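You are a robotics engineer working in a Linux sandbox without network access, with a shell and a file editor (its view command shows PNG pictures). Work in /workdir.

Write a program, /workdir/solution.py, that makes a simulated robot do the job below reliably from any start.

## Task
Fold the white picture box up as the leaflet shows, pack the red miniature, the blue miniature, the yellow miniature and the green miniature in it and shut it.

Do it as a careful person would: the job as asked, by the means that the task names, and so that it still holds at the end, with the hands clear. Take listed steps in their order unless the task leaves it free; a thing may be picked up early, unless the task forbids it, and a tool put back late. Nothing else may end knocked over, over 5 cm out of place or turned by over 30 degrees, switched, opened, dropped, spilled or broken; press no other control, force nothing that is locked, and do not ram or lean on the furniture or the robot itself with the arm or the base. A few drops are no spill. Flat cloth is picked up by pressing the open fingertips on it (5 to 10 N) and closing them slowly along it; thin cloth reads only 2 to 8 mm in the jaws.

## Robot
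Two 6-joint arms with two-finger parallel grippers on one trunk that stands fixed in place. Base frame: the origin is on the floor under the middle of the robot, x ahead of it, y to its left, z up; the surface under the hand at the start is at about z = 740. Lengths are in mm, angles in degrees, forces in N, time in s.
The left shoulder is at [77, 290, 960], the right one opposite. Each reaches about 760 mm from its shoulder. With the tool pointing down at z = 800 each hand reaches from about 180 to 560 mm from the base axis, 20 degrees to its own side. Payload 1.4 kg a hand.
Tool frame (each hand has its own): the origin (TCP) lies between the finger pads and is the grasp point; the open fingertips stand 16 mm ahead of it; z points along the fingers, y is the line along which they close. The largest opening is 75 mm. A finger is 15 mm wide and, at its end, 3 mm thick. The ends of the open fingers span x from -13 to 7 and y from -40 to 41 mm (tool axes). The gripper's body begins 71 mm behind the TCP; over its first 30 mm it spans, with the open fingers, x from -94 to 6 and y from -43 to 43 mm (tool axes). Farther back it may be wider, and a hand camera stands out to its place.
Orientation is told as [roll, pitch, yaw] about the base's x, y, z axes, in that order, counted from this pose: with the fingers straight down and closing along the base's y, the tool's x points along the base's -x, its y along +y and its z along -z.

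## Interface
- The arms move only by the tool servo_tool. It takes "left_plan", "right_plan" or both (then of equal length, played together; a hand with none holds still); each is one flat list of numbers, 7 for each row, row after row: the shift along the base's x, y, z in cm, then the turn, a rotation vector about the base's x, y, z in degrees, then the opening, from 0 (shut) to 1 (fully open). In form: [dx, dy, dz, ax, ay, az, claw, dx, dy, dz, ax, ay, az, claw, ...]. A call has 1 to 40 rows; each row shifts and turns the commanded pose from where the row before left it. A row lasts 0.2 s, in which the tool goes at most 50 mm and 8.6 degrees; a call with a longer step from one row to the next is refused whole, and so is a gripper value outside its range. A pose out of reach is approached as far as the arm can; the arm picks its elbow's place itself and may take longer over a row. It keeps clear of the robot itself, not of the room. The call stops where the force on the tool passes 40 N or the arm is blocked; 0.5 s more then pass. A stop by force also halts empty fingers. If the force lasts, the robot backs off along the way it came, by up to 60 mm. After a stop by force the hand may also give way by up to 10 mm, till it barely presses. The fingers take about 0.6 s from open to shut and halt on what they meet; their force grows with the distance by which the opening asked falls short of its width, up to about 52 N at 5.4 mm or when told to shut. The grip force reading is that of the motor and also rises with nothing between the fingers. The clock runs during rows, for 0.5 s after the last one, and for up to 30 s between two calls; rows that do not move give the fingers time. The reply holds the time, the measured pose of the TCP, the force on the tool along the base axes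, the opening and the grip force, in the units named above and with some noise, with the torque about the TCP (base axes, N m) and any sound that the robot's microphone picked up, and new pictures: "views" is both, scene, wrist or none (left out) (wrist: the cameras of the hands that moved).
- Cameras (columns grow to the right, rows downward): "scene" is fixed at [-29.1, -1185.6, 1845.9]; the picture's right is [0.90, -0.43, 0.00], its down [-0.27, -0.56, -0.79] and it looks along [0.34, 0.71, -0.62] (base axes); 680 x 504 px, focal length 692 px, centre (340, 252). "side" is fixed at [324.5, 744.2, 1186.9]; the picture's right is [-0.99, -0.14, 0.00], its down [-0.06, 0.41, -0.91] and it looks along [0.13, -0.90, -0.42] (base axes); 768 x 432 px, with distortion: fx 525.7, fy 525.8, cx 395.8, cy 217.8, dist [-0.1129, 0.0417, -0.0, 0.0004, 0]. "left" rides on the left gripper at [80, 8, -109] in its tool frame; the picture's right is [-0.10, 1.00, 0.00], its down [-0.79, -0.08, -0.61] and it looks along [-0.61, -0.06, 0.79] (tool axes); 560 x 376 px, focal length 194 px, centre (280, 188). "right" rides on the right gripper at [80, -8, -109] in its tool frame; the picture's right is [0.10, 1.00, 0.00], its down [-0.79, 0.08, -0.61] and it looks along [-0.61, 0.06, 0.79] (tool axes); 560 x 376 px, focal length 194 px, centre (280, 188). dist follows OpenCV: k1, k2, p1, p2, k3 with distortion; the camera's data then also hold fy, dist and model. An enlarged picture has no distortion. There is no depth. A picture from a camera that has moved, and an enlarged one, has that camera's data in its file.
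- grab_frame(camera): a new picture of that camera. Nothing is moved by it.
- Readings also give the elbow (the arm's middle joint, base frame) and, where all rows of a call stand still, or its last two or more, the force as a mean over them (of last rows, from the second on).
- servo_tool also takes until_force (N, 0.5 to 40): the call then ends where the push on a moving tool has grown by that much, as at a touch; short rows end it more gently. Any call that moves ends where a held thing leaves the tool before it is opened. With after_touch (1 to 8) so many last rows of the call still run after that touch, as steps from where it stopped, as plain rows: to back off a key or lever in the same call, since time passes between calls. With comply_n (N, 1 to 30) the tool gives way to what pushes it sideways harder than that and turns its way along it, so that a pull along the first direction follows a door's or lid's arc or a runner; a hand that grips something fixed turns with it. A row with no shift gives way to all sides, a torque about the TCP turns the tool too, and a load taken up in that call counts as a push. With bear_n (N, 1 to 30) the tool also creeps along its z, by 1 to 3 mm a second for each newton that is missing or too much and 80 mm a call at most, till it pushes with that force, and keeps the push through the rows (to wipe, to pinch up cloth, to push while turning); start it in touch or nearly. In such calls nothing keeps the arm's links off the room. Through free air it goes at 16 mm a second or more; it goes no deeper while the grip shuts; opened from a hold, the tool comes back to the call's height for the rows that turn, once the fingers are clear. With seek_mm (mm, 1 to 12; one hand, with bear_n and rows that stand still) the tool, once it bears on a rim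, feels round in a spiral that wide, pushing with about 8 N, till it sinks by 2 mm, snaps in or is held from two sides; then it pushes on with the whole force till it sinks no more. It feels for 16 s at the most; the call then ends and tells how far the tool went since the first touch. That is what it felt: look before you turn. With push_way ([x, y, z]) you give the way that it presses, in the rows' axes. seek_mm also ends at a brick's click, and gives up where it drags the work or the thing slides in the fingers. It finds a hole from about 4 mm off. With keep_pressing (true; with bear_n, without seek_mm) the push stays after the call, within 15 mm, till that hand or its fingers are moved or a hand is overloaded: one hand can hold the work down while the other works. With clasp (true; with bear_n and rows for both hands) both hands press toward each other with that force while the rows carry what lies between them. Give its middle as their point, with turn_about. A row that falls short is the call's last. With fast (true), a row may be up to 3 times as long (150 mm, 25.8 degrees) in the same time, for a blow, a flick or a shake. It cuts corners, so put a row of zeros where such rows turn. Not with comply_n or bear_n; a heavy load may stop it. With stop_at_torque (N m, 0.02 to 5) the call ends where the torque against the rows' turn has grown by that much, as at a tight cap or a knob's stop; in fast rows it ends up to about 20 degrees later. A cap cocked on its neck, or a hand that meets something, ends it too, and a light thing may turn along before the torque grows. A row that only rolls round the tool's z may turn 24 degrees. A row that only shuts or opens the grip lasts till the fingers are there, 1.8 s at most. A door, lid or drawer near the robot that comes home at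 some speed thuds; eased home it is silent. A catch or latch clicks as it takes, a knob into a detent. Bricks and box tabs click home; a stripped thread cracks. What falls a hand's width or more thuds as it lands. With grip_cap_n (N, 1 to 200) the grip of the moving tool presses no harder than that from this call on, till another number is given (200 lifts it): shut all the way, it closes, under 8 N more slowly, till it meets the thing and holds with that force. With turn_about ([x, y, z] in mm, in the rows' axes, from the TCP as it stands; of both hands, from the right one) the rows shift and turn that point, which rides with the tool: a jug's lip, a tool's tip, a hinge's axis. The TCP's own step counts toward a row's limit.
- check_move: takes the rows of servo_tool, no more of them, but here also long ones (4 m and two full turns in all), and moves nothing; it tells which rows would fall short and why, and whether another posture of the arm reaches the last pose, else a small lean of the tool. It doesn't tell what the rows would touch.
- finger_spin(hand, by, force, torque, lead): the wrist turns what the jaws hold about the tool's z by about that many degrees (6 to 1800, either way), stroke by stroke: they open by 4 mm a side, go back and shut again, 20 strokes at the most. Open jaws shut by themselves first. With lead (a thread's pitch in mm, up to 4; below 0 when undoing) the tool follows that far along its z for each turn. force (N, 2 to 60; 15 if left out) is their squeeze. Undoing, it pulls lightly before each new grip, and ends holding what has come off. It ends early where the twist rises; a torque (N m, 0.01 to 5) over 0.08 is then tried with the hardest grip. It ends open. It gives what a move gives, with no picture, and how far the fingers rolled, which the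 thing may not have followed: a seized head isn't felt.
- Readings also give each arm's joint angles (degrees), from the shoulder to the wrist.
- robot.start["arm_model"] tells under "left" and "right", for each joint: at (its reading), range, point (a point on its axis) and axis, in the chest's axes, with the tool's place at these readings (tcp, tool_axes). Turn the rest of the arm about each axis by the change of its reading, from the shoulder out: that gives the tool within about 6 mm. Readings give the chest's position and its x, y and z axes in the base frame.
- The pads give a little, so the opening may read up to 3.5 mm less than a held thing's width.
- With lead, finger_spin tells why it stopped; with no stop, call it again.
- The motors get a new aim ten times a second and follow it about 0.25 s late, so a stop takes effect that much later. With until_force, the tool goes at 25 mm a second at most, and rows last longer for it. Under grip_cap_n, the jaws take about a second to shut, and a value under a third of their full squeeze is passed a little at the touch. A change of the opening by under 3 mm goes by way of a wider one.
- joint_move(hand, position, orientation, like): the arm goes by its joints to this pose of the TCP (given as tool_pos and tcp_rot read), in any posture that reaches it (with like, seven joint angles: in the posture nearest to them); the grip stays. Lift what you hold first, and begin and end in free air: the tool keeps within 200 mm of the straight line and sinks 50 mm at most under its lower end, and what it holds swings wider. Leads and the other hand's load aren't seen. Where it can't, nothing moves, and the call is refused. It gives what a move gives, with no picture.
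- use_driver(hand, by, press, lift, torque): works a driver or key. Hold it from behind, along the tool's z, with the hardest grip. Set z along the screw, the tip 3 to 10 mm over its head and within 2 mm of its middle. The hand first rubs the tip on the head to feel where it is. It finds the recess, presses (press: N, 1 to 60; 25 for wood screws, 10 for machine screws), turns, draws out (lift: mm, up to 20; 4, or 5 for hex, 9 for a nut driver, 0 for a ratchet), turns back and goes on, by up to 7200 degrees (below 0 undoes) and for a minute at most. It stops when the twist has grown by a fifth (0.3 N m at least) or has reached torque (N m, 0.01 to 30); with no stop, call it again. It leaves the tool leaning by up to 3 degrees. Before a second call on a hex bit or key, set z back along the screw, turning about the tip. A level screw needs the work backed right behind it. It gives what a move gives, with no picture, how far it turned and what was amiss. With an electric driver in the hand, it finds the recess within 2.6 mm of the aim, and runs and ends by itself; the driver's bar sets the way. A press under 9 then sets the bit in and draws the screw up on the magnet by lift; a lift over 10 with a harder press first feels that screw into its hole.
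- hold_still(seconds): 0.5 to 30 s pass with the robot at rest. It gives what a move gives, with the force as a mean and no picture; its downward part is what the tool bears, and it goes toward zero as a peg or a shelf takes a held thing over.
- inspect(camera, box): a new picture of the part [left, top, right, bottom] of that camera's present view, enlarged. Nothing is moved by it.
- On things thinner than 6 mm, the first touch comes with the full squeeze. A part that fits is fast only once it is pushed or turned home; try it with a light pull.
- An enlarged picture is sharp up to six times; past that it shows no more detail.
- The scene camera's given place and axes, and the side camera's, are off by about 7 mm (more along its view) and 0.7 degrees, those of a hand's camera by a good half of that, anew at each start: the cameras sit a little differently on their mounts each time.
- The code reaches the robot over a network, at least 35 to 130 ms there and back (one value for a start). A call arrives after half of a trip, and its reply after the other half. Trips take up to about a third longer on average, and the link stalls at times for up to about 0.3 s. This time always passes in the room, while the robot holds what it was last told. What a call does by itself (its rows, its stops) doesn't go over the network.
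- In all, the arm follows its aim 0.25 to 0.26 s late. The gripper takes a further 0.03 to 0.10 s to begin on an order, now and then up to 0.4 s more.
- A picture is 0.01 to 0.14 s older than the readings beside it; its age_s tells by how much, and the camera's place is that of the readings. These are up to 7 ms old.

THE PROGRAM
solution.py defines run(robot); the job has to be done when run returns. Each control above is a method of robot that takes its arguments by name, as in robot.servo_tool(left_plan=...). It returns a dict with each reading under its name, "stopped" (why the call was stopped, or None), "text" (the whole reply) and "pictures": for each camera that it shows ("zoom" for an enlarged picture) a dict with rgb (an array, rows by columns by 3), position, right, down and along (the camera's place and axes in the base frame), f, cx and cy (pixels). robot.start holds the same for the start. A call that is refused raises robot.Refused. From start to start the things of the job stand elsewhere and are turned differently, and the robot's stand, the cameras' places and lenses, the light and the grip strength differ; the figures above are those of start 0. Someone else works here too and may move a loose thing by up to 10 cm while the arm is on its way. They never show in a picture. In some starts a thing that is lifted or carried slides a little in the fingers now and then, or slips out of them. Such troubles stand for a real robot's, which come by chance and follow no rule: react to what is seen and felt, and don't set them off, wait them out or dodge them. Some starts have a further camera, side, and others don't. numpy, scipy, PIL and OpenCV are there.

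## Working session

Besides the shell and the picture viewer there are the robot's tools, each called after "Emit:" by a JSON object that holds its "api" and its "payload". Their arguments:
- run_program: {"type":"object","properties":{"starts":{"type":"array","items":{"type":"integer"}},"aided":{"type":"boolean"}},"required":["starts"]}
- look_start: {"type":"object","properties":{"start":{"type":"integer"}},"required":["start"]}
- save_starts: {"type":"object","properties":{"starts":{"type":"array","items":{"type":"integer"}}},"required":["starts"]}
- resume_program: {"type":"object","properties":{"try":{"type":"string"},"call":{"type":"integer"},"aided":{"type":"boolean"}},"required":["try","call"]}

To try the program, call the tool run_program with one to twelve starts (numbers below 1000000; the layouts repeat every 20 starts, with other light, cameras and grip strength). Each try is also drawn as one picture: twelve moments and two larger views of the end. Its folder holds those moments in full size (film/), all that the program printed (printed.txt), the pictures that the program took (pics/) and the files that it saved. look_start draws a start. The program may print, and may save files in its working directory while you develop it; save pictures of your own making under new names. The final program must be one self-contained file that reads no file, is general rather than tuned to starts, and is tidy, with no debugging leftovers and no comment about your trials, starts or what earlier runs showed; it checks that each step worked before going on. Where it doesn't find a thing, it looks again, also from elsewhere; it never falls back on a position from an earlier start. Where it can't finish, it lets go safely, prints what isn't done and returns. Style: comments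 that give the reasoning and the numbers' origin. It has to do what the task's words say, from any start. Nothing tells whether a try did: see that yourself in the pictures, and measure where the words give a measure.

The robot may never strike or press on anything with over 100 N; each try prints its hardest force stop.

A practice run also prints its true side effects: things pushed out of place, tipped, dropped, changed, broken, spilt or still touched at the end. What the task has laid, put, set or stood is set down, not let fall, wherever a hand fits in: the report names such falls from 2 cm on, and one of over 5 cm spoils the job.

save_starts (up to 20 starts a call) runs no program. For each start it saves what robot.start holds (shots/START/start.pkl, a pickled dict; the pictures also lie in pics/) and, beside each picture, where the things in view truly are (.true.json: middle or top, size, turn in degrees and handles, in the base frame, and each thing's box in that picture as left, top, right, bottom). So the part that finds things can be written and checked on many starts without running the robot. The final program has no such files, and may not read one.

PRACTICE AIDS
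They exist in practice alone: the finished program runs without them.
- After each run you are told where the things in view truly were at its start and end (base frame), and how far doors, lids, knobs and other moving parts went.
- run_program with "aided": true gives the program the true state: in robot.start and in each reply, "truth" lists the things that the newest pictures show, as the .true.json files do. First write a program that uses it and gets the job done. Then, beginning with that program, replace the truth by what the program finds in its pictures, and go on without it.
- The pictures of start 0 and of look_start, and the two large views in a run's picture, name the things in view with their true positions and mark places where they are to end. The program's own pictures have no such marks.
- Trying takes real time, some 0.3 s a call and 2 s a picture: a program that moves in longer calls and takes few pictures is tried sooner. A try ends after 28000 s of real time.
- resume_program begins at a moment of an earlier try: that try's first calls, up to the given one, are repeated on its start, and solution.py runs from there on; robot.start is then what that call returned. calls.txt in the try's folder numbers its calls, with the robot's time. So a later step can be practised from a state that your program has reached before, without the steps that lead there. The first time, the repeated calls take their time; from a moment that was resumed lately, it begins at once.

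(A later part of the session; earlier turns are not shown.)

```bash
cd /workdir && cat src/arm.py && cat src/dev.py && cat mk lg last
```

```text
import numpy as np
import cv2
from scipy.spatial.transform import Rotation

DOWN = np.diag([-1.0, 1.0, -1.0])
JOINTS = [0, 1, 3, 4, 5, 6]
FRICTION = np.array([0.26, 0.68, 0.48, 0.47, 0.41, 0.35])
SAG = np.array([0.04, -0.40, 0.20, -0.08, -0.06, 0.09])
BACKLASH = np.array([0.15, 0.06, 0.04, 0.06, 0.05, 0.03])
STIFFNESS = np.array([80.0, 80.0, 80.0, 10.0, 10.0, 10.0])
FINGER_BALLS = [(0, 2, 10, 6), (-8, 4, -10, 12), (-13, 10, -42, 19), (-50, 8, -50, 19), (-13, 10, -78, 20),
                (-75, 10, -78, 20)]
HAND_BALLS = [(-45, 0, -85, 34), (-45, 0, -115, 34), (0, 0, -125, 12), (25, 0, -125, 12), (50, 0, -125, 12),
              (85, 0, -118, 22)]
SPAN = 75.0
SHUT_TIP = np.array([0.0, 0.0, 16.0])


def vec(*v):
    return np.array(v, float)


def turn(*degrees):
    return cv2.Rodrigues(np.radians(np.array(degrees, float).ravel()))[0]


def turn_of(R):
    return np.degrees(cv2.Rodrigues(R)[0].ravel())


def gap(a, b):
    return (np.linalg.norm(a[:, None, :3] - b[:, :3], axis=2) - a[:, 3:] - b[:, 3]).min()


class Unreachable(Exception):
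    pass


class Chain:
    def __init__(self, model, chest):
        self.at = np.array(model['at'])[JOINTS]
        self.points = np.array(model['point'])[JOINTS] + chest
        axes = np.array(model['axis'])[JOINTS]
        self.axes = axes / np.linalg.norm(axes, axis=1)[:, None]
        self.limits = np.array(model['range'])[JOINTS]
        self.tcp = np.array(model['tcp']) + chest
        self.tool = Rotation.from_matrix(np.array(model['tool_axes']).T).as_matrix()
        self.wrist = self.tool.T @ (self.points[4] - self.tcp)

    def frames(self, q):
        R, t = np.eye(3), np.zeros(3)
        axes, points = np.empty((6, 3)), np.empty((6, 3))
        for i in range(6):
            axes[i], points[i] = R @ self.axes[i], R @ self.points[i] + t
            R = R @ turn(self.axes[i] * (q[i] - self.at[i]))
            t = points[i] - R @ self.points[i]
        return R @ self.tcp + t, R @ self.tool, axes, points

    def pose(self, q):
        return self.frames(q)[:2]

    def solve(self, p, R, q):
        q = np.array(q, float)
        for _ in range(40):
            now, Rnow, axes, points = self.frames(q)
            miss = np.r_[p - now, np.radians(turn_of(R @ Rnow.T)) * 200]
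            if np.abs(miss).max() < 0.02:
                return q
            J = np.vstack([np.cross(axes, now - points).T, axes.T * 200])
            step = np.degrees(np.linalg.solve(J.T @ J + 25 * np.eye(6), J.T @ miss))
            q += step * min(1.0, 25 / np.abs(step).max())
        raise Unreachable('no posture for %s' % np.round(p))

    def inverse(self, p, R):
        wrist = p + R @ self.wrist
        away = wrist - self.points[0]
        home = self.tcp + self.tool @ self.wrist - self.points[0]
        bearing = np.degrees(np.arctan2(away[1], away[0]) - np.arctan2(home[1], home[0]))
        q = vec(self.at[0] + bearing * np.sign(self.axes[0][2]), 30, 70, 60, 90, 0)
        _, R0, axes, _ = self.frames(q)
        q[5] = np.clip(turn_of(R @ R0.T) @ axes[5], -118, 118)
        q = self.solve(p, R, q)
        q[5] = (q[5] + 180) % 360 - 180
        if self.room(q) < 2:
            raise Unreachable('joints %s' % np.round(q))
        return q

    def balls(self, q, opening):
        p, R, _, joints = self.frames(q)
        hand = [(x, side * (opening / 2 + y), z, r) for side in (1, -1) for x, y, z, r in FINGER_BALLS] + HAND_BALLS
        hand = np.array(hand, float)
        hand[:, :3] = hand[:, :3] @ R.T + p
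        arm = [[*joints[4], 47], [*joints[3], 55]]
        arm += [[*(joints[3] + (joints[2] - joints[3]) * s), 38] for s in np.linspace(0.2, 1, 6)]
        return np.vstack([hand, arm])

    def room(self, q):
        return min((q - self.limits[:, 0]).min(), (self.limits[:, 1] - q).min())


class Arm:
    def __init__(self, rig, name):
        self.rig, self.name, self.own = rig, name, 1 if name == 'left' else -1
        self.chain = Chain(rig.reply['arm_model'][name], np.array(rig.reply['chest position']))
        self.claw = min(SPAN, rig.reply[name + '_opening'])
        self.error = lambda q: np.zeros(6)
        self.slip = np.zeros(6)
        self.resync()

    def reading(self):
        r = self.rig.reply
        R = Rotation.from_euler('xyz', r[self.name + '_tcp_rot'], degrees=True).as_matrix() @ DOWN
        return np.array(r[self.name + '_tool_pos']), R

    def joints(self):
        return self.chain.solve(*self.reading(), np.array(self.rig.reply[self.name + '_joint angles'])[JOINTS])

    def true(self, q):
        return q + self.error(q) - BACKLASH * self.slip

    def pose(self):
        return self.chain.pose(self.true(self.joints()))

    def goal(self):
        return self.chain.pose(self.true(self.q))

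    def resync(self):
        self.command = self.reading()
        self.q = self.joints()
        self.push = np.zeros(3)
        self.rows = []

    def at(self, point=SHUT_TIP):
        p, R = self.pose()
        return p + R @ point

    def opening(self):
        return self.rig.reply[self.name + '_opening']

    def settle(self):
        p, R = self.chain.pose(self.joints())
        wanted, Rwanted = self.chain.pose(self.q)
        self.command = self.command[0] + p - wanted, self.command[1] @ Rwanted.T @ R
        return self

    def lack(self, point):
        p, R, axes, points = self.chain.frames(self.joints())
        wanted, Rwanted = self.chain.pose(self.q)
        J = np.cross(axes, p + R @ point - points).T
        give = J / STIFFNESS @ J.T / 1000 + np.eye(3)
        return np.linalg.solve(give, wanted + Rwanted @ point - p - R @ point)

    def grip(self):
        return self.rig.reply[self.name + '_grasp_force']

    def add(self, p, R, point, push, claw):
        before = self.true(self.q)
        wanted = self.chain.solve(p, R, before)
        self.slip = np.clip(self.slip + (wanted - before) / 0.12, -1, 1)
        q = self.q + wanted - before
        q += wanted - self.true(q)
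        _, _, axes, points = self.chain.frames(q)
        torque = np.cross(axes, p + R @ point - points) @ push / 1000
        aim = q + SAG + FRICTION * self.slip + np.degrees(torque / STIFFNESS)
        if self.chain.room(aim) < 0.5:
            raise Unreachable('%s joints %s' % (self.name, np.round(aim)))
        cp, cR = self.chain.pose(aim)
        shift, swing = cp - self.command[0], turn_of(cR @ self.command[1].T)
        n = int(max(np.linalg.norm(shift) / 48, np.linalg.norm(swing) / 8.4)) + 1
        self.rows += [[*(shift / 10 / n), *(swing / n), np.clip(claw / SPAN, 0, 1)]] * n
        self.command, self.q, self.push, self.claw = (cp, cR), q, push, claw
        self.rig.planned(self, q, aim)

    def to(self, place=None, R=None, point=SHUT_TIP, push=(0, 0, 0), claw=None, step=30.0, gradually=False):
        p0, R0 = self.goal()
        start = p0 + R0 @ point
        place = start if place is None else np.asarray(place, float)
        R = R0 if R is None else R
        swing = turn_of(R @ R0.T)
        push0, push = self.push, np.asarray(push, float)
        claw0, claw = self.claw, self.claw if claw is None else claw
        n = int(max(np.linalg.norm(place - start) / step, np.linalg.norm(swing) / min(7.0, step),
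                    np.linalg.norm(push - push0) / 4)) + 1
        for s in np.arange(1, n + 1) / n:
            Rs = turn(swing * s) @ R0
            self.add(start + (place - start) * s - Rs @ point, Rs, point, push0 + (push - push0) * s,
                     claw0 + (claw - claw0) * s if gradually else claw)
        return self

    def posture(self, place, R, point=SHUT_TIP):
        p = np.asarray(place, float) - R @ point
        return self.chain.inverse(p, R)

    def swing(self, place, R, point=SHUT_TIP, claw=None):
        q0, q1 = self.true(self.q), self.posture(place, R, point)
        reach = np.linalg.norm(np.asarray(place) - R @ point - self.goal()[0])
        n = int(max(np.abs(q1 - q0).max() / 5.0, reach / 35)) + 1
        for s in np.arange(1, n + 1) / n:
            self.add(*self.chain.pose(q0 + (q1 - q0) * s), point, np.zeros(3), self.claw if claw is None else claw)
        return self

    def wait(self, rows, claw=None):
        self.claw = self.claw if claw is None else claw
        self.rows += [[0, 0, 0, 0, 0, 0, np.clip(self.claw / SPAN, 0, 1)]] * rows
        return self

    def go(self, **options):
        return self.rig.go(**options)


class Rig:
    def __init__(self, robot):
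        self.robot, self.reply = robot, robot.start
        self.left, self.right = Arm(self, 'left'), Arm(self, 'right')

    def go(self, **options):
        arms = [a for a in (self.left, self.right) if a.rows]
        n = max([len(a.rows) for a in arms], default=0)
        for a in arms:
            a.wait(n - len(a.rows))
        whole = True
        for first in range(0, n, 40):
            plans = {a.name + '_plan': [float(v) for row in a.rows[first:first + 40] for v in row] for a in arms}
            self.reply = self.robot.servo_tool(**plans, **options)
            self.note(arms)
            if self.reply['stopped']:
                for a in arms:
                    a.resync()
                return False
            whole = whole and 'out of reach' not in self.reply['text']
        for a in arms:
            a.rows = []
        return whole

    def note(self, arms):
        pass

    def planned(self, arm, q, aim):
        pass


import pickle,builtins,os,traceback
DRY=os.getcwd().startswith('/tmp/dry')
LOG=open('log.txt','w')
def log(*a): builtins.print(*a,file=LOG,flush=True)
def f1(v,f='%.1f'): return '('+' '.join(f%x for x in np.ravel(v))+')'
TN={'left side':'side+','right side':'side-','left front ear':'ear+','right front ear':'ear-','left back ear':'heel+','right back ear':'heel-','front wall':'front','wall top':'top','inner wall':'inner','back wall':'back','lid':'lid','left lid wing':'wing+','right lid wing':'wing-','lid flap':'flap'}
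def tr(r): return {t['name'].replace('white picture box','').strip():t for t in r.get('truth',[])}
def tangs(r): return {TN[k]:v['now'] for k,v in tr(r).items() if 'now' in v and k in TN}
def save(n,rgb): cv2.imwrite(n+'.jpg',rgb[...,::-1],[cv2.IMWRITE_JPEG_QUALITY,92])
def draw(v,R,t):
    im=v.rgb.copy(); keep,P,sl,miss,w=v.edges(R,t,1)
    for u,ww in zip(v.project(P),w): cv2.circle(im,tuple(int(x) for x in np.round(u)),1,(255,0,0) if ww<.4 else (0,0,255),-1)
    return im
class Spy:
    def __init__(s,robot,start,n): s.r,s.start,s.n,s.Refused=robot,start,n,robot.Refused; s.truth={}; s.box=None; s.things={}
    def __getattr__(s,k):
        def call(**a):
            r=getattr(s.r,k)(**a); s.n+=1; s.truth.update(tangs(r)); s.seen=tangs(r); s.things.update(tr(r))
            if '' in tr(r): t=tr(r)['']; s.box=vec(*t['centre'],(t['yaw']+360)%360-180,t['tilt'])
            for l in r['text'].split('\n'):
                if l and not l.startswith(('time','left_','right_','chest','left joints','right joints','stops so far')) and k in('servo_tool','hold_still'): log('  >>',s.n,l[:130])
            return r
        return call
class Dev(Job):
    n=0; rec=[]
    def local(s,P): return s.heading().T@(P-s.box[:3])
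    def look(s,*arms,widest=7):
        pics=[s.robot.grab_frame(camera=a.name)['pictures'][a.name] for a in arms]
        shots=[s.eye.take(a,p) for a,p in zip(arms,pics)]
        prior=s.eye.x[:19].copy(),np.sqrt(np.diag(s.eye.P)[:19])
        if not DRY:
            s.eye.expect(1,**s.robot.truth); s.eye.loosen(3,1.5)
            if s.off is not None and np.abs((s.robot.box[[0,1,3]]+s.off)-s.box[[0,1,3]]).max()>8: log('  jump',f1(s.robot.box[[0,1,3]]+s.off-s.box[[0,1,3]])); s.box[[0,1,3]]=s.robot.box[[0,1,3]]+s.off
        q=s.eye.fit(shots,widest) if not DRY else (0,0)
        if DRY: return pics
        s.off=s.box[[0,1,3]]-s.robot.box[[0,1,3]]
        s.rec.append(dict(shots=[(v.rgb,v.free,v.eye,v.R,v.f,v.centre) for v,_,_ in shots],x=s.eye.x[:19].copy(),prior=prior,truth=dict(s.robot.truth),things=dict(s.robot.things)))
        for v,a,_ in shots: save('v%03d'%s.n,draw(v,*s.eye.frames())); s.n+=1
        log('v%03d'%(s.n-1),'#%d'%s.robot.n,''.join(a.name[0] for a in arms),'%d/%d'%q,f1(s.box,'%.0f'),'off',f1(s.off,'%.0f'),' '.join('%s=%.0f'%(k,v) for k,v in s.robot.truth.items() if abs(v-s.last.get(k,0))>1.5)); s.last.update({k:v for k,v in s.robot.truth.items() if abs(v-s.last.get(k,0))>1.5})
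        return pics
    def note(s,name,arm=None,keep=False):
        arm=arm or s.left
        r=s.robot.inspect(camera=arm.name,box=[100,20,460,300]); R=s.rig.reply
        if keep: save('v%03d'%s.n,r['pictures']['zoom']['rgb']); s.n+=1
        p,Rr=arm.pose(); gp,gR=arm.goal()
        log('   ',' '.join('%s=%.0f'%(n,s.robot.truth.get(n,-99)) for n in name.split()),'o%.1f/%.1f g%.0f'%(arm.opening(),arm.claw,arm.grip()),'e',f1(s.heading().T@(p+Rr@SHUT_TIP-gp-gR@SHUT_TIP),'%.0f'),'push',f1(arm.push,'%.0f'),'F',f1(R[arm.name+'_force'],'%.0f'))
    def trace(s,arm): DRY or builtins.print(' %s%.0f/g%.0f'%(arm.name[0],arm.opening(),arm.grip()),file=LOG,end='')
    def probe(s,hand,tag=''):
        if DRY: return
        arm=hand.arm; e=s.eye; x,P,seen=e.x.copy(),e.P.copy(),dict(e.seen_at)
        pic=s.robot.grab_frame(camera=arm.name)['pictures'][arm.name]
        shot=e.take(arm,pic); k=np.arange(18,24)+e.first[arm]; e.P[k,k]+=1.5**2; e.expect(.3,**s.robot.truth)
        e.P[:4,:]=e.P[:,:4]=0; e.P[range(4),range(4)]=1e-4
        q=e.fit([shot],10); p,R=arm.pose(); o=arm.opening(); loc=lambda P:((s.local(P)-hand.hinge)@hand.out,s.local(P)[2])
        log('   ',tag,'%s=%.0f'%(hand.name,s.robot.truth.get(hand.name,-99)),'A'+f1(loc(p+R@hand.anchor(o))),'B'+f1(loc(p+R@hand.anchor(-o))),'%d/%d'%q,'o%.1f/%.1f g%.0f'%(o,arm.claw,arm.grip()))
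        e.x[:]=x; e.P[:]=P; e.seen_at=seen
    def shot(s,cam='scene',at=(0,0,20),w=110):
        if DRY: return
        if cam in('left','right'): box=[100,20,460,300]
        else:
            u=View(s.robot.start['pictures'][cam]).project(s.place(*at)); box=[int(max(0,u[0]-w)),int(max(0,u[1]-w*.7)),int(u[0]+w),int(u[1]+w*.7)]
        r=s.robot.inspect(camera=cam,box=box); save('v%03d'%s.n,r['pictures']['zoom']['rgb']); log('v%03d'%s.n,'zoom',cam); s.n+=1
    def state(s):
        e=s.eye
        return dict(start=s.robot.start,n=s.robot.n,truth=s.robot.truth,tbox=s.robot.box,things=s.robot.things,reply={k:v for k,v in s.rig.reply.items() if k!='pictures'},x=e.x,P=e.P,seen=[e.seen_at[a] for a in(s.left,s.right)],
            arms=[{k:getattr(a,k) for k in('command','q','push','claw','slip','rows')} for a in(s.left,s.right)],job={k:v for k,v in s.__dict__.items() if k not in('robot','rig','left','right','eye','box','n','last')})
    def restore(s,c):
        e=s.eye; e.x[:]=c['x']; e.P[:]=c['P']; s.rig.reply=c['reply']; s.robot.truth,s.robot.box,s.robot.things=c['truth'],c['tbox'],c['things']; s.__dict__.update(c['job'])
        for a,q,d in zip((s.left,s.right),c['seen'],c['arms']): e.seen_at[a]=q; a.__dict__.update(d)
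WORST={}
def planned(rig,arm,q,aim):
    if not DRY: return
    o=rig.left if arm is rig.right else rig.right; b=arm.chain.balls(q,arm.claw); c=arm.chain.balls(aim,arm.claw)[:20]; c=c[c[:,2]-c[:,3]<880]
    where=tuple(f.name+':%d'%f.lineno for f in traceback.extract_stack() if f.filename.endswith('solution.py') and f.name not in('planned','add','to','swing','run','travel','rise'))
    for k,v,lim in(('gap',gap(b,o.chain.balls(o.q,o.claw)),12),('stand',(c[:,0]-c[:,3]).min(initial=999),160)):
        if v<lim and v<WORST.get((k,arm.name,where),999): WORST[k,arm.name,where]=v
Rig.planned=planned
def board(start):
    t=tr(start); m=np.array([v['centre'][:2] for k,v in t.items() if 'miniature' in k and 'goal' not in k])
    c=m.mean(0); u=np.linalg.svd(m-c)[2][0]; u*=np.sign(u[1])
    return np.array([c+u*k-vec(u[1],-u[0])*42.5 for k in np.linspace(-165,165,67)])
def run(robot):
    c=pickle.load(open(RESUME,'rb')) if RESUME else None
    if DRY and c: robot.r.update(c['reply'])
    spy=Spy(robot,c['start'] if c else robot.start,c['n'] if c else 0); s=Dev(spy); s.off=None; s.last={}
    s.board=board(spy.start)
    if c: s.restore(c)
    else:
        t=tr(robot.start)['']; s.box[:]=*t['centre'][:2],740,(t['yaw']+360)%360-180
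    try:
        for step in TODO or STEPS:
            log('==',step,'#%d'%spy.n); pickle.dump(s.state(),open('ck_%s.pkl'%step,'wb')); getattr(s,step)(); s.rig.go()
        pickle.dump(s.state(),open('ck_end.pkl','wb'))
    except Exception as e: log('CRASH',repr(e),[(f.name,f.lineno) for f in traceback.extract_tb(e.__traceback__)])
    for k,v in WORST.items(): log('WARN',k,'%.0f'%v)
    log('== end #%d'%spy.n); pickle.dump(s.rec,open('rec.pkl','wb'))
#!/bin/bash
# ./mk START [RUN CKPT [steps...]]   builds the dev solution (optionally resuming) and dry-runs it
cd /workdir; S=$1; R=None; T='[]'
if [ -n "$2" ]; then D=$(ls -d runs/$2*_start$S | tail -1); R="'/workdir/$D/ck_$3.pkl'"; C=$3; shift 3; T=$(python3 -c "import sys;print(sys.argv[1:])" "$@"); [ "$T" = '[]' ] && T="STEPS[STEPS.index('$C'):]"
python3 -c "import pickle;print('resume try','$(basename $D)','call',pickle.load(open($R,'rb'))['n'])"; fi
(cat src/arm.py src/box.py src/eye.py src/job.py src/dev.py; [ -f src/x.py ] && cat src/x.py; echo "RESUME=$R; TODO=$T") > solution.py
python3 dry.py $((S%20)) 2>&1 | tail -4; grep -v '^   [ a-z+=0-9-]* o[0-9]' /tmp/dry/log.txt | tail -8 | cut -c1-100
#!/bin/bash
cd /workdir; cut -c1-190 $(./last $1)/log.txt | tail -n ${2:-200}
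#!/bin/bash
ls -d /workdir/runs/*_start$1 | tail -1
```

```bash
cd /workdir && cat src/box.py && cat src/eye.py
```

```text
TABLE = 740.0
CARD = 2.8


def mirrored(half):
    return half + [(-x, y) for x, y in half[::-1]]


def flipped(outline, side):
    return [(side * x, y) for x, y in outline]


def blank_panels():
    panels = [('base', None, (0, 0), (0, 1), mirrored([(91.5, -96.5), (91.5, 96.5)])),
              ('front', 'base', (0, 96.5), (0, 1), mirrored([(92.5, 96.5), (92.5, 135.7)])),
              ('top', 'front', (0, 135.7), (0, 1), mirrored([(88.3, 135.7), (88.3, 142.6)])),
              ('inner', 'top', (0, 142.6), (0, 1),
               mirrored([(88.3, 142.6), (85.5, 179), (67.5, 179), (65.5, 182), (34.5, 182), (32.5, 179)])),
              ('back', 'base', (0, -96.5), (0, -1), mirrored([(91.5, -135.5), (91.5, -96.5)])),
              ('lid', 'back', (0, -135.5), (0, -1), mirrored([(87.5, -318.4), (87.5, -135.5)])),
              ('flap', 'lid', (0, -318.4), (0, -1), mirrored([(70.5, -351), (82, -318.4)]))]
    for side, mark in ((1, '+'), (-1, '-')):
        panels += [
            ('side' + mark, 'base', (side * 91.5, 0), (side, 0),
             flipped([(91.5, -93.5), (130.5, -93.5), (130.5, 93.5), (91.5, 93.5)], side)),
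            ('ear' + mark, 'side' + mark, (0, 93.5), (0, 1),
             flipped([(94.5, 93.5), (128.5, 93.5), (128.5, 123.5), (118.5, 143.5), (94.5, 143.5)], side)),
            ('heel' + mark, 'side' + mark, (0, -93.5), (0, -1),
             flipped([(94.5, -93.5), (128.5, -93.5), (128.5, -120), (118.5, -140), (94.5, -140)], side)),
            ('wing' + mark, 'lid', (side * 87.5, 0), (side, 0),
             flipped([(87.5, -142), (95, -144.2), (103, -150.8), (111, -161.5), (118, -176), (118, -302),
                      (87.5, -313)], side))]
    return panels


class Blank:
    def __init__(self):
        panels = blank_panels()
        self.names = [p[0] for p in panels]
        self.parent = [self.names.index(p[1]) if p[1] else -1 for p in panels]
        self.pivot = np.array([[*p[2], CARD / 2] for p in panels])
        self.axis = np.array([[p[3][1], -p[3][0], 0] for p in panels], float)
        self.outline = []
        for p in panels:
            o = np.array(p[4], float)
            self.outline.append(o if cv2.contourArea(o.astype(np.float32), True) > 0 else o[::-1])
        self.moves = np.eye(len(panels), dtype=bool)
        for i, parent in enumerate(self.parent):
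            if parent >= 0:
                self.moves[i] |= self.moves[parent]
        self.moves[:, 0] = False
        rims = [(i, o) for i, o in enumerate(self.outline)]
        rims += [(0, vec((x - 18, 87.7), (x - 18, 92.3), (x + 18, 92.3), (x + 18, 87.7))) for x in (-50, 50)]
        owner, spot, along = [], [], []
        for i, o in rims:
            for a, b in zip(o, np.roll(o, -1, 0)):
                n = max(1, round(np.linalg.norm(b - a) / 4))
                way = (b - a) / np.linalg.norm(b - a)
                for s in (np.arange(n) + 0.5) / n:
                    beyond = a + (b - a) * s + vec(way[1], -way[0]) * 1.2
                    if not any(self.covers(k, beyond[None])[0] for k in range(len(panels)) if k != i):
                        owner.append(i), spot.append(a + (b - a) * s), along.append([*way, 0])
        self.owner, self.spot, self.along = np.array(owner), np.array(spot), np.array(along)

    def covers(self, i, xy):
        a = self.outline[i]
        b = np.roll(a, -1, 0)
        x, y = xy[:, :1], xy[:, 1:2]
        crosses = (a[:, 1] > y) != (b[:, 1] > y)
        at = a[:, 0] + (y - a[:, 1]) * (b[:, 0] - a[:, 0]) / (b[:, 1] - a[:, 1] + 1e-9)
        return (crosses & (x < at)).sum(1) % 2 == 1

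    def frames(self, pose, angles):
        R, t = np.empty((len(self.names), 3, 3)), np.empty((len(self.names), 3))
        R[0], t[0] = turn(0, 0, pose[3]), pose[:3]
        for i in range(1, len(self.names)):
            k = self.parent[i]
            R[i] = R[k] @ turn(self.axis[i] * angles[i])
            t[i] = t[k] + (R[k] - R[i]) @ self.pivot[i]
        return R, t

    def rim(self, R, t, eye):
        local = np.einsum('kji,kj->ki', R, eye - t)
        height = np.where(local[:, 2] > CARD / 2, CARD, 0.0)
        o = self.owner
        points = np.einsum('nij,nj->ni', R[o], np.c_[self.spot, height[o]]) + t[o]
        along = np.einsum('nij,nj->ni', R[o], self.along) * np.where(height[o] > 0, 1, -1)[:, None]
        return points, along

    def hidden(self, R, t, eye, points, owner):
        out = np.zeros(len(points), bool)
        for i in range(len(self.names)):
            a, b = R[i].T @ (eye - t[i]), (points - t[i]) @ R[i]
            s = (CARD / 2 - a[2]) / (b[:, 2] - a[2] + 1e-9)
            some = (s > 0) & (s < 1) & (owner != i) & ~out
            out[some] = self.covers(i, a[:2] + (b[some, :2] - a[:2]) * s[some, None])
        return out


BLANK = Blank()


class View:
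    def __init__(self, picture):
        self.rgb = picture['rgb']
        self.eye = np.array(picture['position'], float)
        self.R = Rotation.from_matrix(np.c_[picture['right'], picture['down'], picture['along']]).as_matrix()
        self.f, self.centre = picture['f'], vec(picture['cx'] - 0.5, picture['cy'] - 0.5)
        self.red = cv2.GaussianBlur(self.rgb[..., 0].astype(np.float32), (0, 0), 0.7)
        self.free = np.ones(self.red.shape, np.uint8)

    def project(self, points):
        c = (np.asarray(points) - self.eye) @ self.R
        return c[..., :2] / np.maximum(c[..., 2:], 1e-3) * self.f + self.centre

    def sample(self, image, uv):
        uv = np.clip(uv, -10, 10000).astype(np.float32)
        return cv2.remap(image, uv[..., 0], uv[..., 1], cv2.INTER_LINEAR, borderMode=cv2.BORDER_REPLICATE)

    def shows(self, uv):
        h, w = self.free.shape
        ok = (uv > 2).all(1) & (uv[:, 0] < w - 3) & (uv[:, 1] < h - 3)
        ok[ok] = self.free[uv[ok, 1].astype(int), uv[ok, 0].astype(int)] > 0
        return ok

    def edges(self, R, t, sigma):
        points, along = BLANK.rim(R, t, self.eye)
        uv = self.project(points)
        keep = np.flatnonzero(self.shows(uv))
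        keep = keep[~BLANK.hidden(R, t, self.eye, points[keep], BLANK.owner[keep])]
        if not len(keep):
            return keep, np.zeros((0, 3)), np.zeros((0, 3)), np.zeros(0), np.zeros(0)
        points, uv = points[keep], uv[keep]
        run = self.project(points + along[keep]) - uv
        length = np.linalg.norm(run, axis=1)
        out = np.c_[-run[:, 1], run[:, 0]] / length[:, None]
        reach = int(2.5 * sigma + 3) * 2
        steps = np.arange(-reach - 4, reach + 5) / 2
        line = self.sample(self.red, uv[:, None] + out[:, None] * steps[:, None])
        drop = (line[:, 2:-6] - line[:, 6:-2])
        peak = (drop >= np.roll(drop, 1, 1)) & (drop > np.roll(drop, -1, 1))
        peak[:, [0, -1]] = False
        bend = np.minimum(np.roll(drop, 1, 1) + np.roll(drop, -1, 1) - 2 * drop, -1e-3)
        place = steps[4:-4] - np.clip((np.roll(drop, -1, 1) - np.roll(drop, 1, 1)) / (2 * bend), -.5, .5) / 2
        strength = np.clip((drop / (line[:, :-8] + 15) - 0.06) / 0.15, 0, 1) * peak
        weight = strength * np.exp(-0.5 * (place / sigma) ** 2)
        total = weight.sum(1)
        miss = (weight * place).sum(1) / (total + 1e-9)
        trust = total / (total + 0.3) * np.minimum(1, length * 2)
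        c = (points - self.eye) @ self.R
        slope = np.c_[out, -(out * c[:, :2]).sum(1) / c[:, 2]] * (self.f / c[:, 2:]) @ self.R.T
        return keep, points, slope, miss, trust


FINGER_APEX = vec(6.0, 39.0, 13.5)
LOCAL = vec(0.12, 0.2, 0.25, 0.25, 0.25, 0.2)


def hand_parts(opening):
    parts = []
    for side in (1, -1):
        y = opening / 2
        parts.append(vec((6, y, 16), (-6, y, 16), (6, y + 3, 16), (-6, y + 3, 16), (6, y + 9, -15), (-30, y + 9, -15),
                         (6, y, -15), (-30, y, -15)) * vec(1, side, 1))
        parts.append(vec((6, y + 9, -15), (-30, y + 9, -15), (6, y, -15), (-30, y, -15), (6, y + 30, -60),
                         (-95, y + 30, -62), (6, y, -62), (-95, y, -62)) * vec(1, side, 1))
    wide = max(45, opening / 2 + 32)
    parts.append(np.array([(x, y, z) for x in (8, -95) for y in (wide, -wide) for z in (-58, -100)], float))
    return parts


def tube(a, b, radius):
    return np.array([end + radius * d for end in (a, b) for d in np.vstack([np.eye(3), -np.eye(3)]) * 1.3])


class Tracker:
    def __init__(self, rig):
        self.rig = rig
        hand = [1.2, 1.2, 1.2, 2.5, 2.5, 2.5] + [0.3] * 12 + [*LOCAL] + [4.0] * 3 + [0.4] * 3
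        self.P = np.diag(vec(10, 10, 3, 3, *[0.2] * 15, *hand, *hand) ** 2)
        self.x = np.zeros(len(self.P))
        self.box, self.angles = self.x[:4], self.x[4:19]
        self.first, self.seen_at, self.mount = {}, {}, {}
        for k, arm in enumerate((rig.left, rig.right)):
            self.first[arm] = 19 + 30 * k
            self.seen_at[arm] = arm.q
            p, R = arm.reading()
            view = View(rig.reply['pictures'][arm.name])
            self.mount[arm] = R.T @ (view.eye - p), R.T @ view.R
            arm.error = lambda q, arm=arm: self.basis(arm, q) @ self.x[self.first[arm]:self.first[arm] + 24]

    def kinship(self, arm, q):
        return np.exp(-np.linalg.norm(q - self.seen_at[arm]) / 40)

    def basis(self, arm, q):
        a = np.radians(2 * q)
        return np.hstack([np.eye(6), np.diag(np.sin(a)), np.diag(np.cos(a)), np.eye(6) * self.kinship(arm, q)])

    def camera_in_tool(self, arm):
        off = self.x[self.first[arm] + 24:self.first[arm] + 30]
        return self.mount[arm][0] + off[:3], turn(off[3:]) @ self.mount[arm][1]

    def aim(self, view, arm, q):
        p, R, axes, points = arm.chain.frames(arm.true(q))
        eye, Rc = self.camera_in_tool(arm)
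        view.eye, view.R = p + R @ eye, R @ Rc
        moves = np.zeros((6, len(self.x)))
        k = self.first[arm]
        moves[:, k:k + 24] = np.vstack([np.radians(np.cross(axes, view.eye - points).T), axes.T]) @ self.basis(arm, q)
        moves[:3, k + 24:k + 27] = moves[3:, k + 27:k + 30] = R
        return moves

    def cover(self, view, arm):
        for other in self.first:
            p, R, _, joints = other.chain.frames(other.true(other.joints()))
            parts = [part @ R.T + p for part in hand_parts(other.opening())]
            if other is not arm:
                parts += [tube(p + R @ vec(-45, 0, -100), joints[4], 35), tube(joints[4], joints[3], 35),
                          tube(joints[3], joints[2], 35), tube(p + R @ vec(0, 0, -120), p + R @ vec(90, 0, -115), 20)]
            for part in parts:
                part = part[(part - view.eye) @ view.R[:, 2] > 5]
                if len(part) > 2:
                    uv = np.clip(view.project(part), -5000, 5000).astype(np.int32)
                    cv2.fillConvexPoly(view.free, cv2.convexHull(uv), 0)
        view.free = cv2.erode(view.free, np.ones((9, 9), np.uint8))

    def forget(self, index, sd, value=None):
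        self.P[index, :] = self.P[:, index] = 0
        self.P[index, index] = sd ** 2
        if value is not None:
            self.x[index] = value

    def expect(self, sd, **angles):
        for name, value in angles.items():
            self.forget(4 + BLANK.names.index(name), sd, value)

    def loosen(self, mm, degrees):
        self.P[[0, 1, 3], [0, 1, 3]] += vec(mm, mm, degrees) ** 2

    def frames(self):
        return BLANK.frames(self.box, self.angles)

    def take(self, arm, picture):
        q = arm.joints()
        local = np.arange(18, 24) + self.first[arm]
        keep = 0.9 * self.kinship(arm, q)
        self.x[local] *= keep
        self.P[local, :] *= keep
        self.P[:, local] *= keep
        self.P[local, local] += (1 - keep ** 2) * LOCAL ** 2
        self.seen_at[arm] = q
        view = View(picture)
        self.aim(view, arm, q)
        self.cover(view, arm)
        return view, arm, q

    def equations(self, shot, R, t, sigma):
        view = shot[0]
        camera = self.aim(*shot)
        keep, points, slope, miss, trust = view.edges(R, t, sigma)
        J = -np.c_[slope, np.radians(np.cross(points - view.eye, slope))] @ camera
        J[:, :3] = slope
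        J[:, 3] = np.radians(np.cross(points - t[0], slope)[:, 2])
        axes, pivots = np.einsum('kij,kj->ki', R, BLANK.axis), np.einsum('kij,kj->ki', R, BLANK.pivot) + t
        lever = np.cross(points[:, None] - pivots, slope[:, None])
        J[:, 4:19] = np.radians((lever * axes).sum(2)) * BLANK.moves[BLANK.owner[keep]]
        return J, miss, trust

    def fit(self, shots, widest):
        before, prior = self.x.copy(), np.linalg.inv(self.P)
        for sigma in [s for s in (14, 10, 7, 5, 3.5, 2.5, 1.7, 1.2, 0.8) if s <= widest for _ in range(2)]:
            R, t = self.frames()
            J, miss, trust = (np.concatenate(v) for v in zip(*[self.equations(s, R, t, sigma) for s in shots]))
            weighted = J.T * trust / (1.5 * sigma) ** 2
            H = weighted @ J + prior
            self.x += np.linalg.solve(H, weighted @ miss - prior @ (self.x - before))
        self.P = np.linalg.inv(H)
        return (trust > 0.4).sum(), len(trust)

    def see_fingers(self, arm, pictures):
        view = View(pictures[0])
        bright = np.max([p['rgb'][..., 1] for p in pictures], 0).astype(np.float32)
        k = self.first[arm] + 24
        for side in (1, -1):
            apex = FINGER_APEX * vec(1, side, 1)
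            view.eye, view.R = self.camera_in_tool(arm)
            guess = view.project(apex)
            left, top = guess.astype(int) - 22
            patch = cv2.resize(bright[top:top + 50, left:left + 45], None, fx=4, fy=4, interpolation=cv2.INTER_CUBIC)
            dark = patch < np.percentile(patch, (3, 60)).mean()
            _, labels, stats, _ = cv2.connectedComponentsWithStats(dark.astype(np.uint8))
            rows, columns = np.nonzero(labels == 1 + np.argmax(stats[1:, cv2.CC_STAT_AREA]))
            found = vec(columns[rows < rows.min() + 12].mean(), rows.min()) / 4 - 0.375 + (left, top)
            slope = np.array([view.project(apex + d) - guess for d in np.eye(3)]).T
            J = np.zeros((2, len(self.x)))
            J[:, k:k + 6] = -np.c_[slope, np.radians(np.cross(apex - view.eye, slope))]
            gain = self.P @ J.T @ np.linalg.inv(J @ self.P @ J.T + 0.3 ** 2 * np.eye(2))
            self.x += gain @ (found - guess)
            self.P -= gain @ J @ self.P
```

Emit:
{"api": "resume_program", "payload": {"try": "039_start4", "call": 9, "aided": true}}

```text
start 4: the program ran to its end; ended at 305 s after 206 calls; force stops 1, the hardest at 40 N; side effects: none; picture: runs/054_start4/film.png
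truly, at the start (base frame, mm): white picture box middle [328.0, 4.0, 741.0], turned 170.0 degrees; red miniature middle [573.0, -113.0, 754.0], turned 85.0 degrees; white picture box inside top [327.0, 3.0, 743.0], turned 170.0 degrees; blue miniature middle [585.0, -31.0, 754.0], turned 80.0 degrees; yellow miniature middle [596.0, 50.0, 754.0], turned 83.0 degrees; green miniature middle [607.0, 131.0, 754.0], turned 79.0 degrees; white picture box back wall middle [308.0, -110.0, 741.0], turned to -0.0 degrees (shut 90.0, open 0.0); white picture box inner wall middle [355.0, 164.0, 741.0], turned to 0.0 degrees (shut 90.0, open 0.0); white picture box wall top middle [351.0, 142.0, 741.0], turned to 0.0 degrees (shut 90.0, open 0.0); white picture box front wall middle [347.0, 119.0, 741.0], turned to -0.0 degrees (shut 90.0, open 0.0); white picture box left back ear middle [417.0, -128.0, 741.0], turned to 0.0 degrees (shut 90.0, open 0.0); white picture box lid middle [289.0, -220.0, 741.0], turned to 0.0 degrees (shut 90.0, open 0.0); white picture box right back ear middle [199.0, -91.0, 741.0], turned to 0.0 degrees (shut 90.0, open 0.0); white picture box right front ear middle [238.0, 139.0, 741.0], turned to 0.0 degrees (shut 90.0, open 0.0); white picture box left front ear middle [457.0, 101.0, 741.0], turned to 0.0 degrees (shut 90.0, open 0.0); white picture box left lid wing middle [389.0, -239.0, 741.0], turned to 0.0 degrees (shut 90.0, open 0.0)
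truly, at the end (base frame, mm): white picture box middle [373.0, 0.0, 741.0], turned -179.0 degrees; red miniature middle [573.0, -113.0, 754.0], turned 85.0 degrees; white picture box inside top [373.0, -2.0, 743.0], turned -179.0 degrees; blue miniature middle [585.0, -31.0, 754.0], turned 80.0 degrees; yellow miniature middle [596.0, 50.0, 754.0], turned 83.0 degrees; green miniature middle [607.0, 131.0, 754.0], turned 79.0 degrees; white picture box right side middle [261.0, -2.0, 742.0], turned to 0.0 degrees (shut 90.0, open 0.0); white picture box right front ear middle [260.0, 115.0, 742.0], turned to 0.1 degrees (shut 90.0, open 0.0); white picture box front wall middle [371.0, 116.0, 742.0], turned to 0.1 degrees (shut 90.0, open 0.0); white picture box wall top middle [370.0, 139.0, 742.0], turned to -0.0 degrees (shut 90.0, open 0.0); white picture box inner wall middle [370.0, 162.0, 742.0], turned to -0.0 degrees (shut 90.0, open 0.0); white picture box lid flap middle [378.0, -334.0, 742.0], turned to 0.0 degrees (shut 90.0, open 0.0); white picture box right back ear middle [264.0, -117.0, 742.0], turned to 0.4 degrees (shut 90.0, open 0.0); white picture box right lid wing middle [275.0, -232.0, 742.0], turned to 0.3 degrees (shut 90.0, open 0.0); white picture box lid middle [376.0, -227.0, 742.0], turned to -0.1 degrees (shut 90.0, open 0.0); white picture box back wall middle [375.0, -116.0, 742.0], turned to 0.0 degrees (shut 90.0, open 0.0)
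truly, parts that move: white picture box back wall turns from 90 (shut) to 0 (open) degrees: -0 at the start, -0.1 to 0.3 on the way, 0 at the end; white picture box inner wall turns from 90 (shut) to 0 (open) degrees: 0 at the start, 0 to 0 on the way, -0 at the end; white picture box wall top turns from 90 (shut) to 0 (open) degrees: 0 at the start, 0 to 0 on the way, -0 at the end; white picture box front wall turns from 90 (shut) to 0 (open) degrees: -0 at the start, -0 to 0.9 on the way, 0.1 at the end; white picture box left back ear turns from 90 (shut) to 0 (open) degrees: 0 at the start, -5.1 to 0.6 on the way, -1.2 at the end; white picture box lid turns from 90 (shut) to 0 (open) degrees: 0 at the start, -0.3 to 0.1 on the way, -0.1 at the end; white picture box right back ear turns from 90 (shut) to 0 (open) degrees: 0 at the start, 0 to 0.4 on the way, 0.4 at the end; white picture box right front ear turns from 90 (shut) to 0 (open) degrees: 0 at the start, 0 to 0.1 on the way, 0.1 at the end
```

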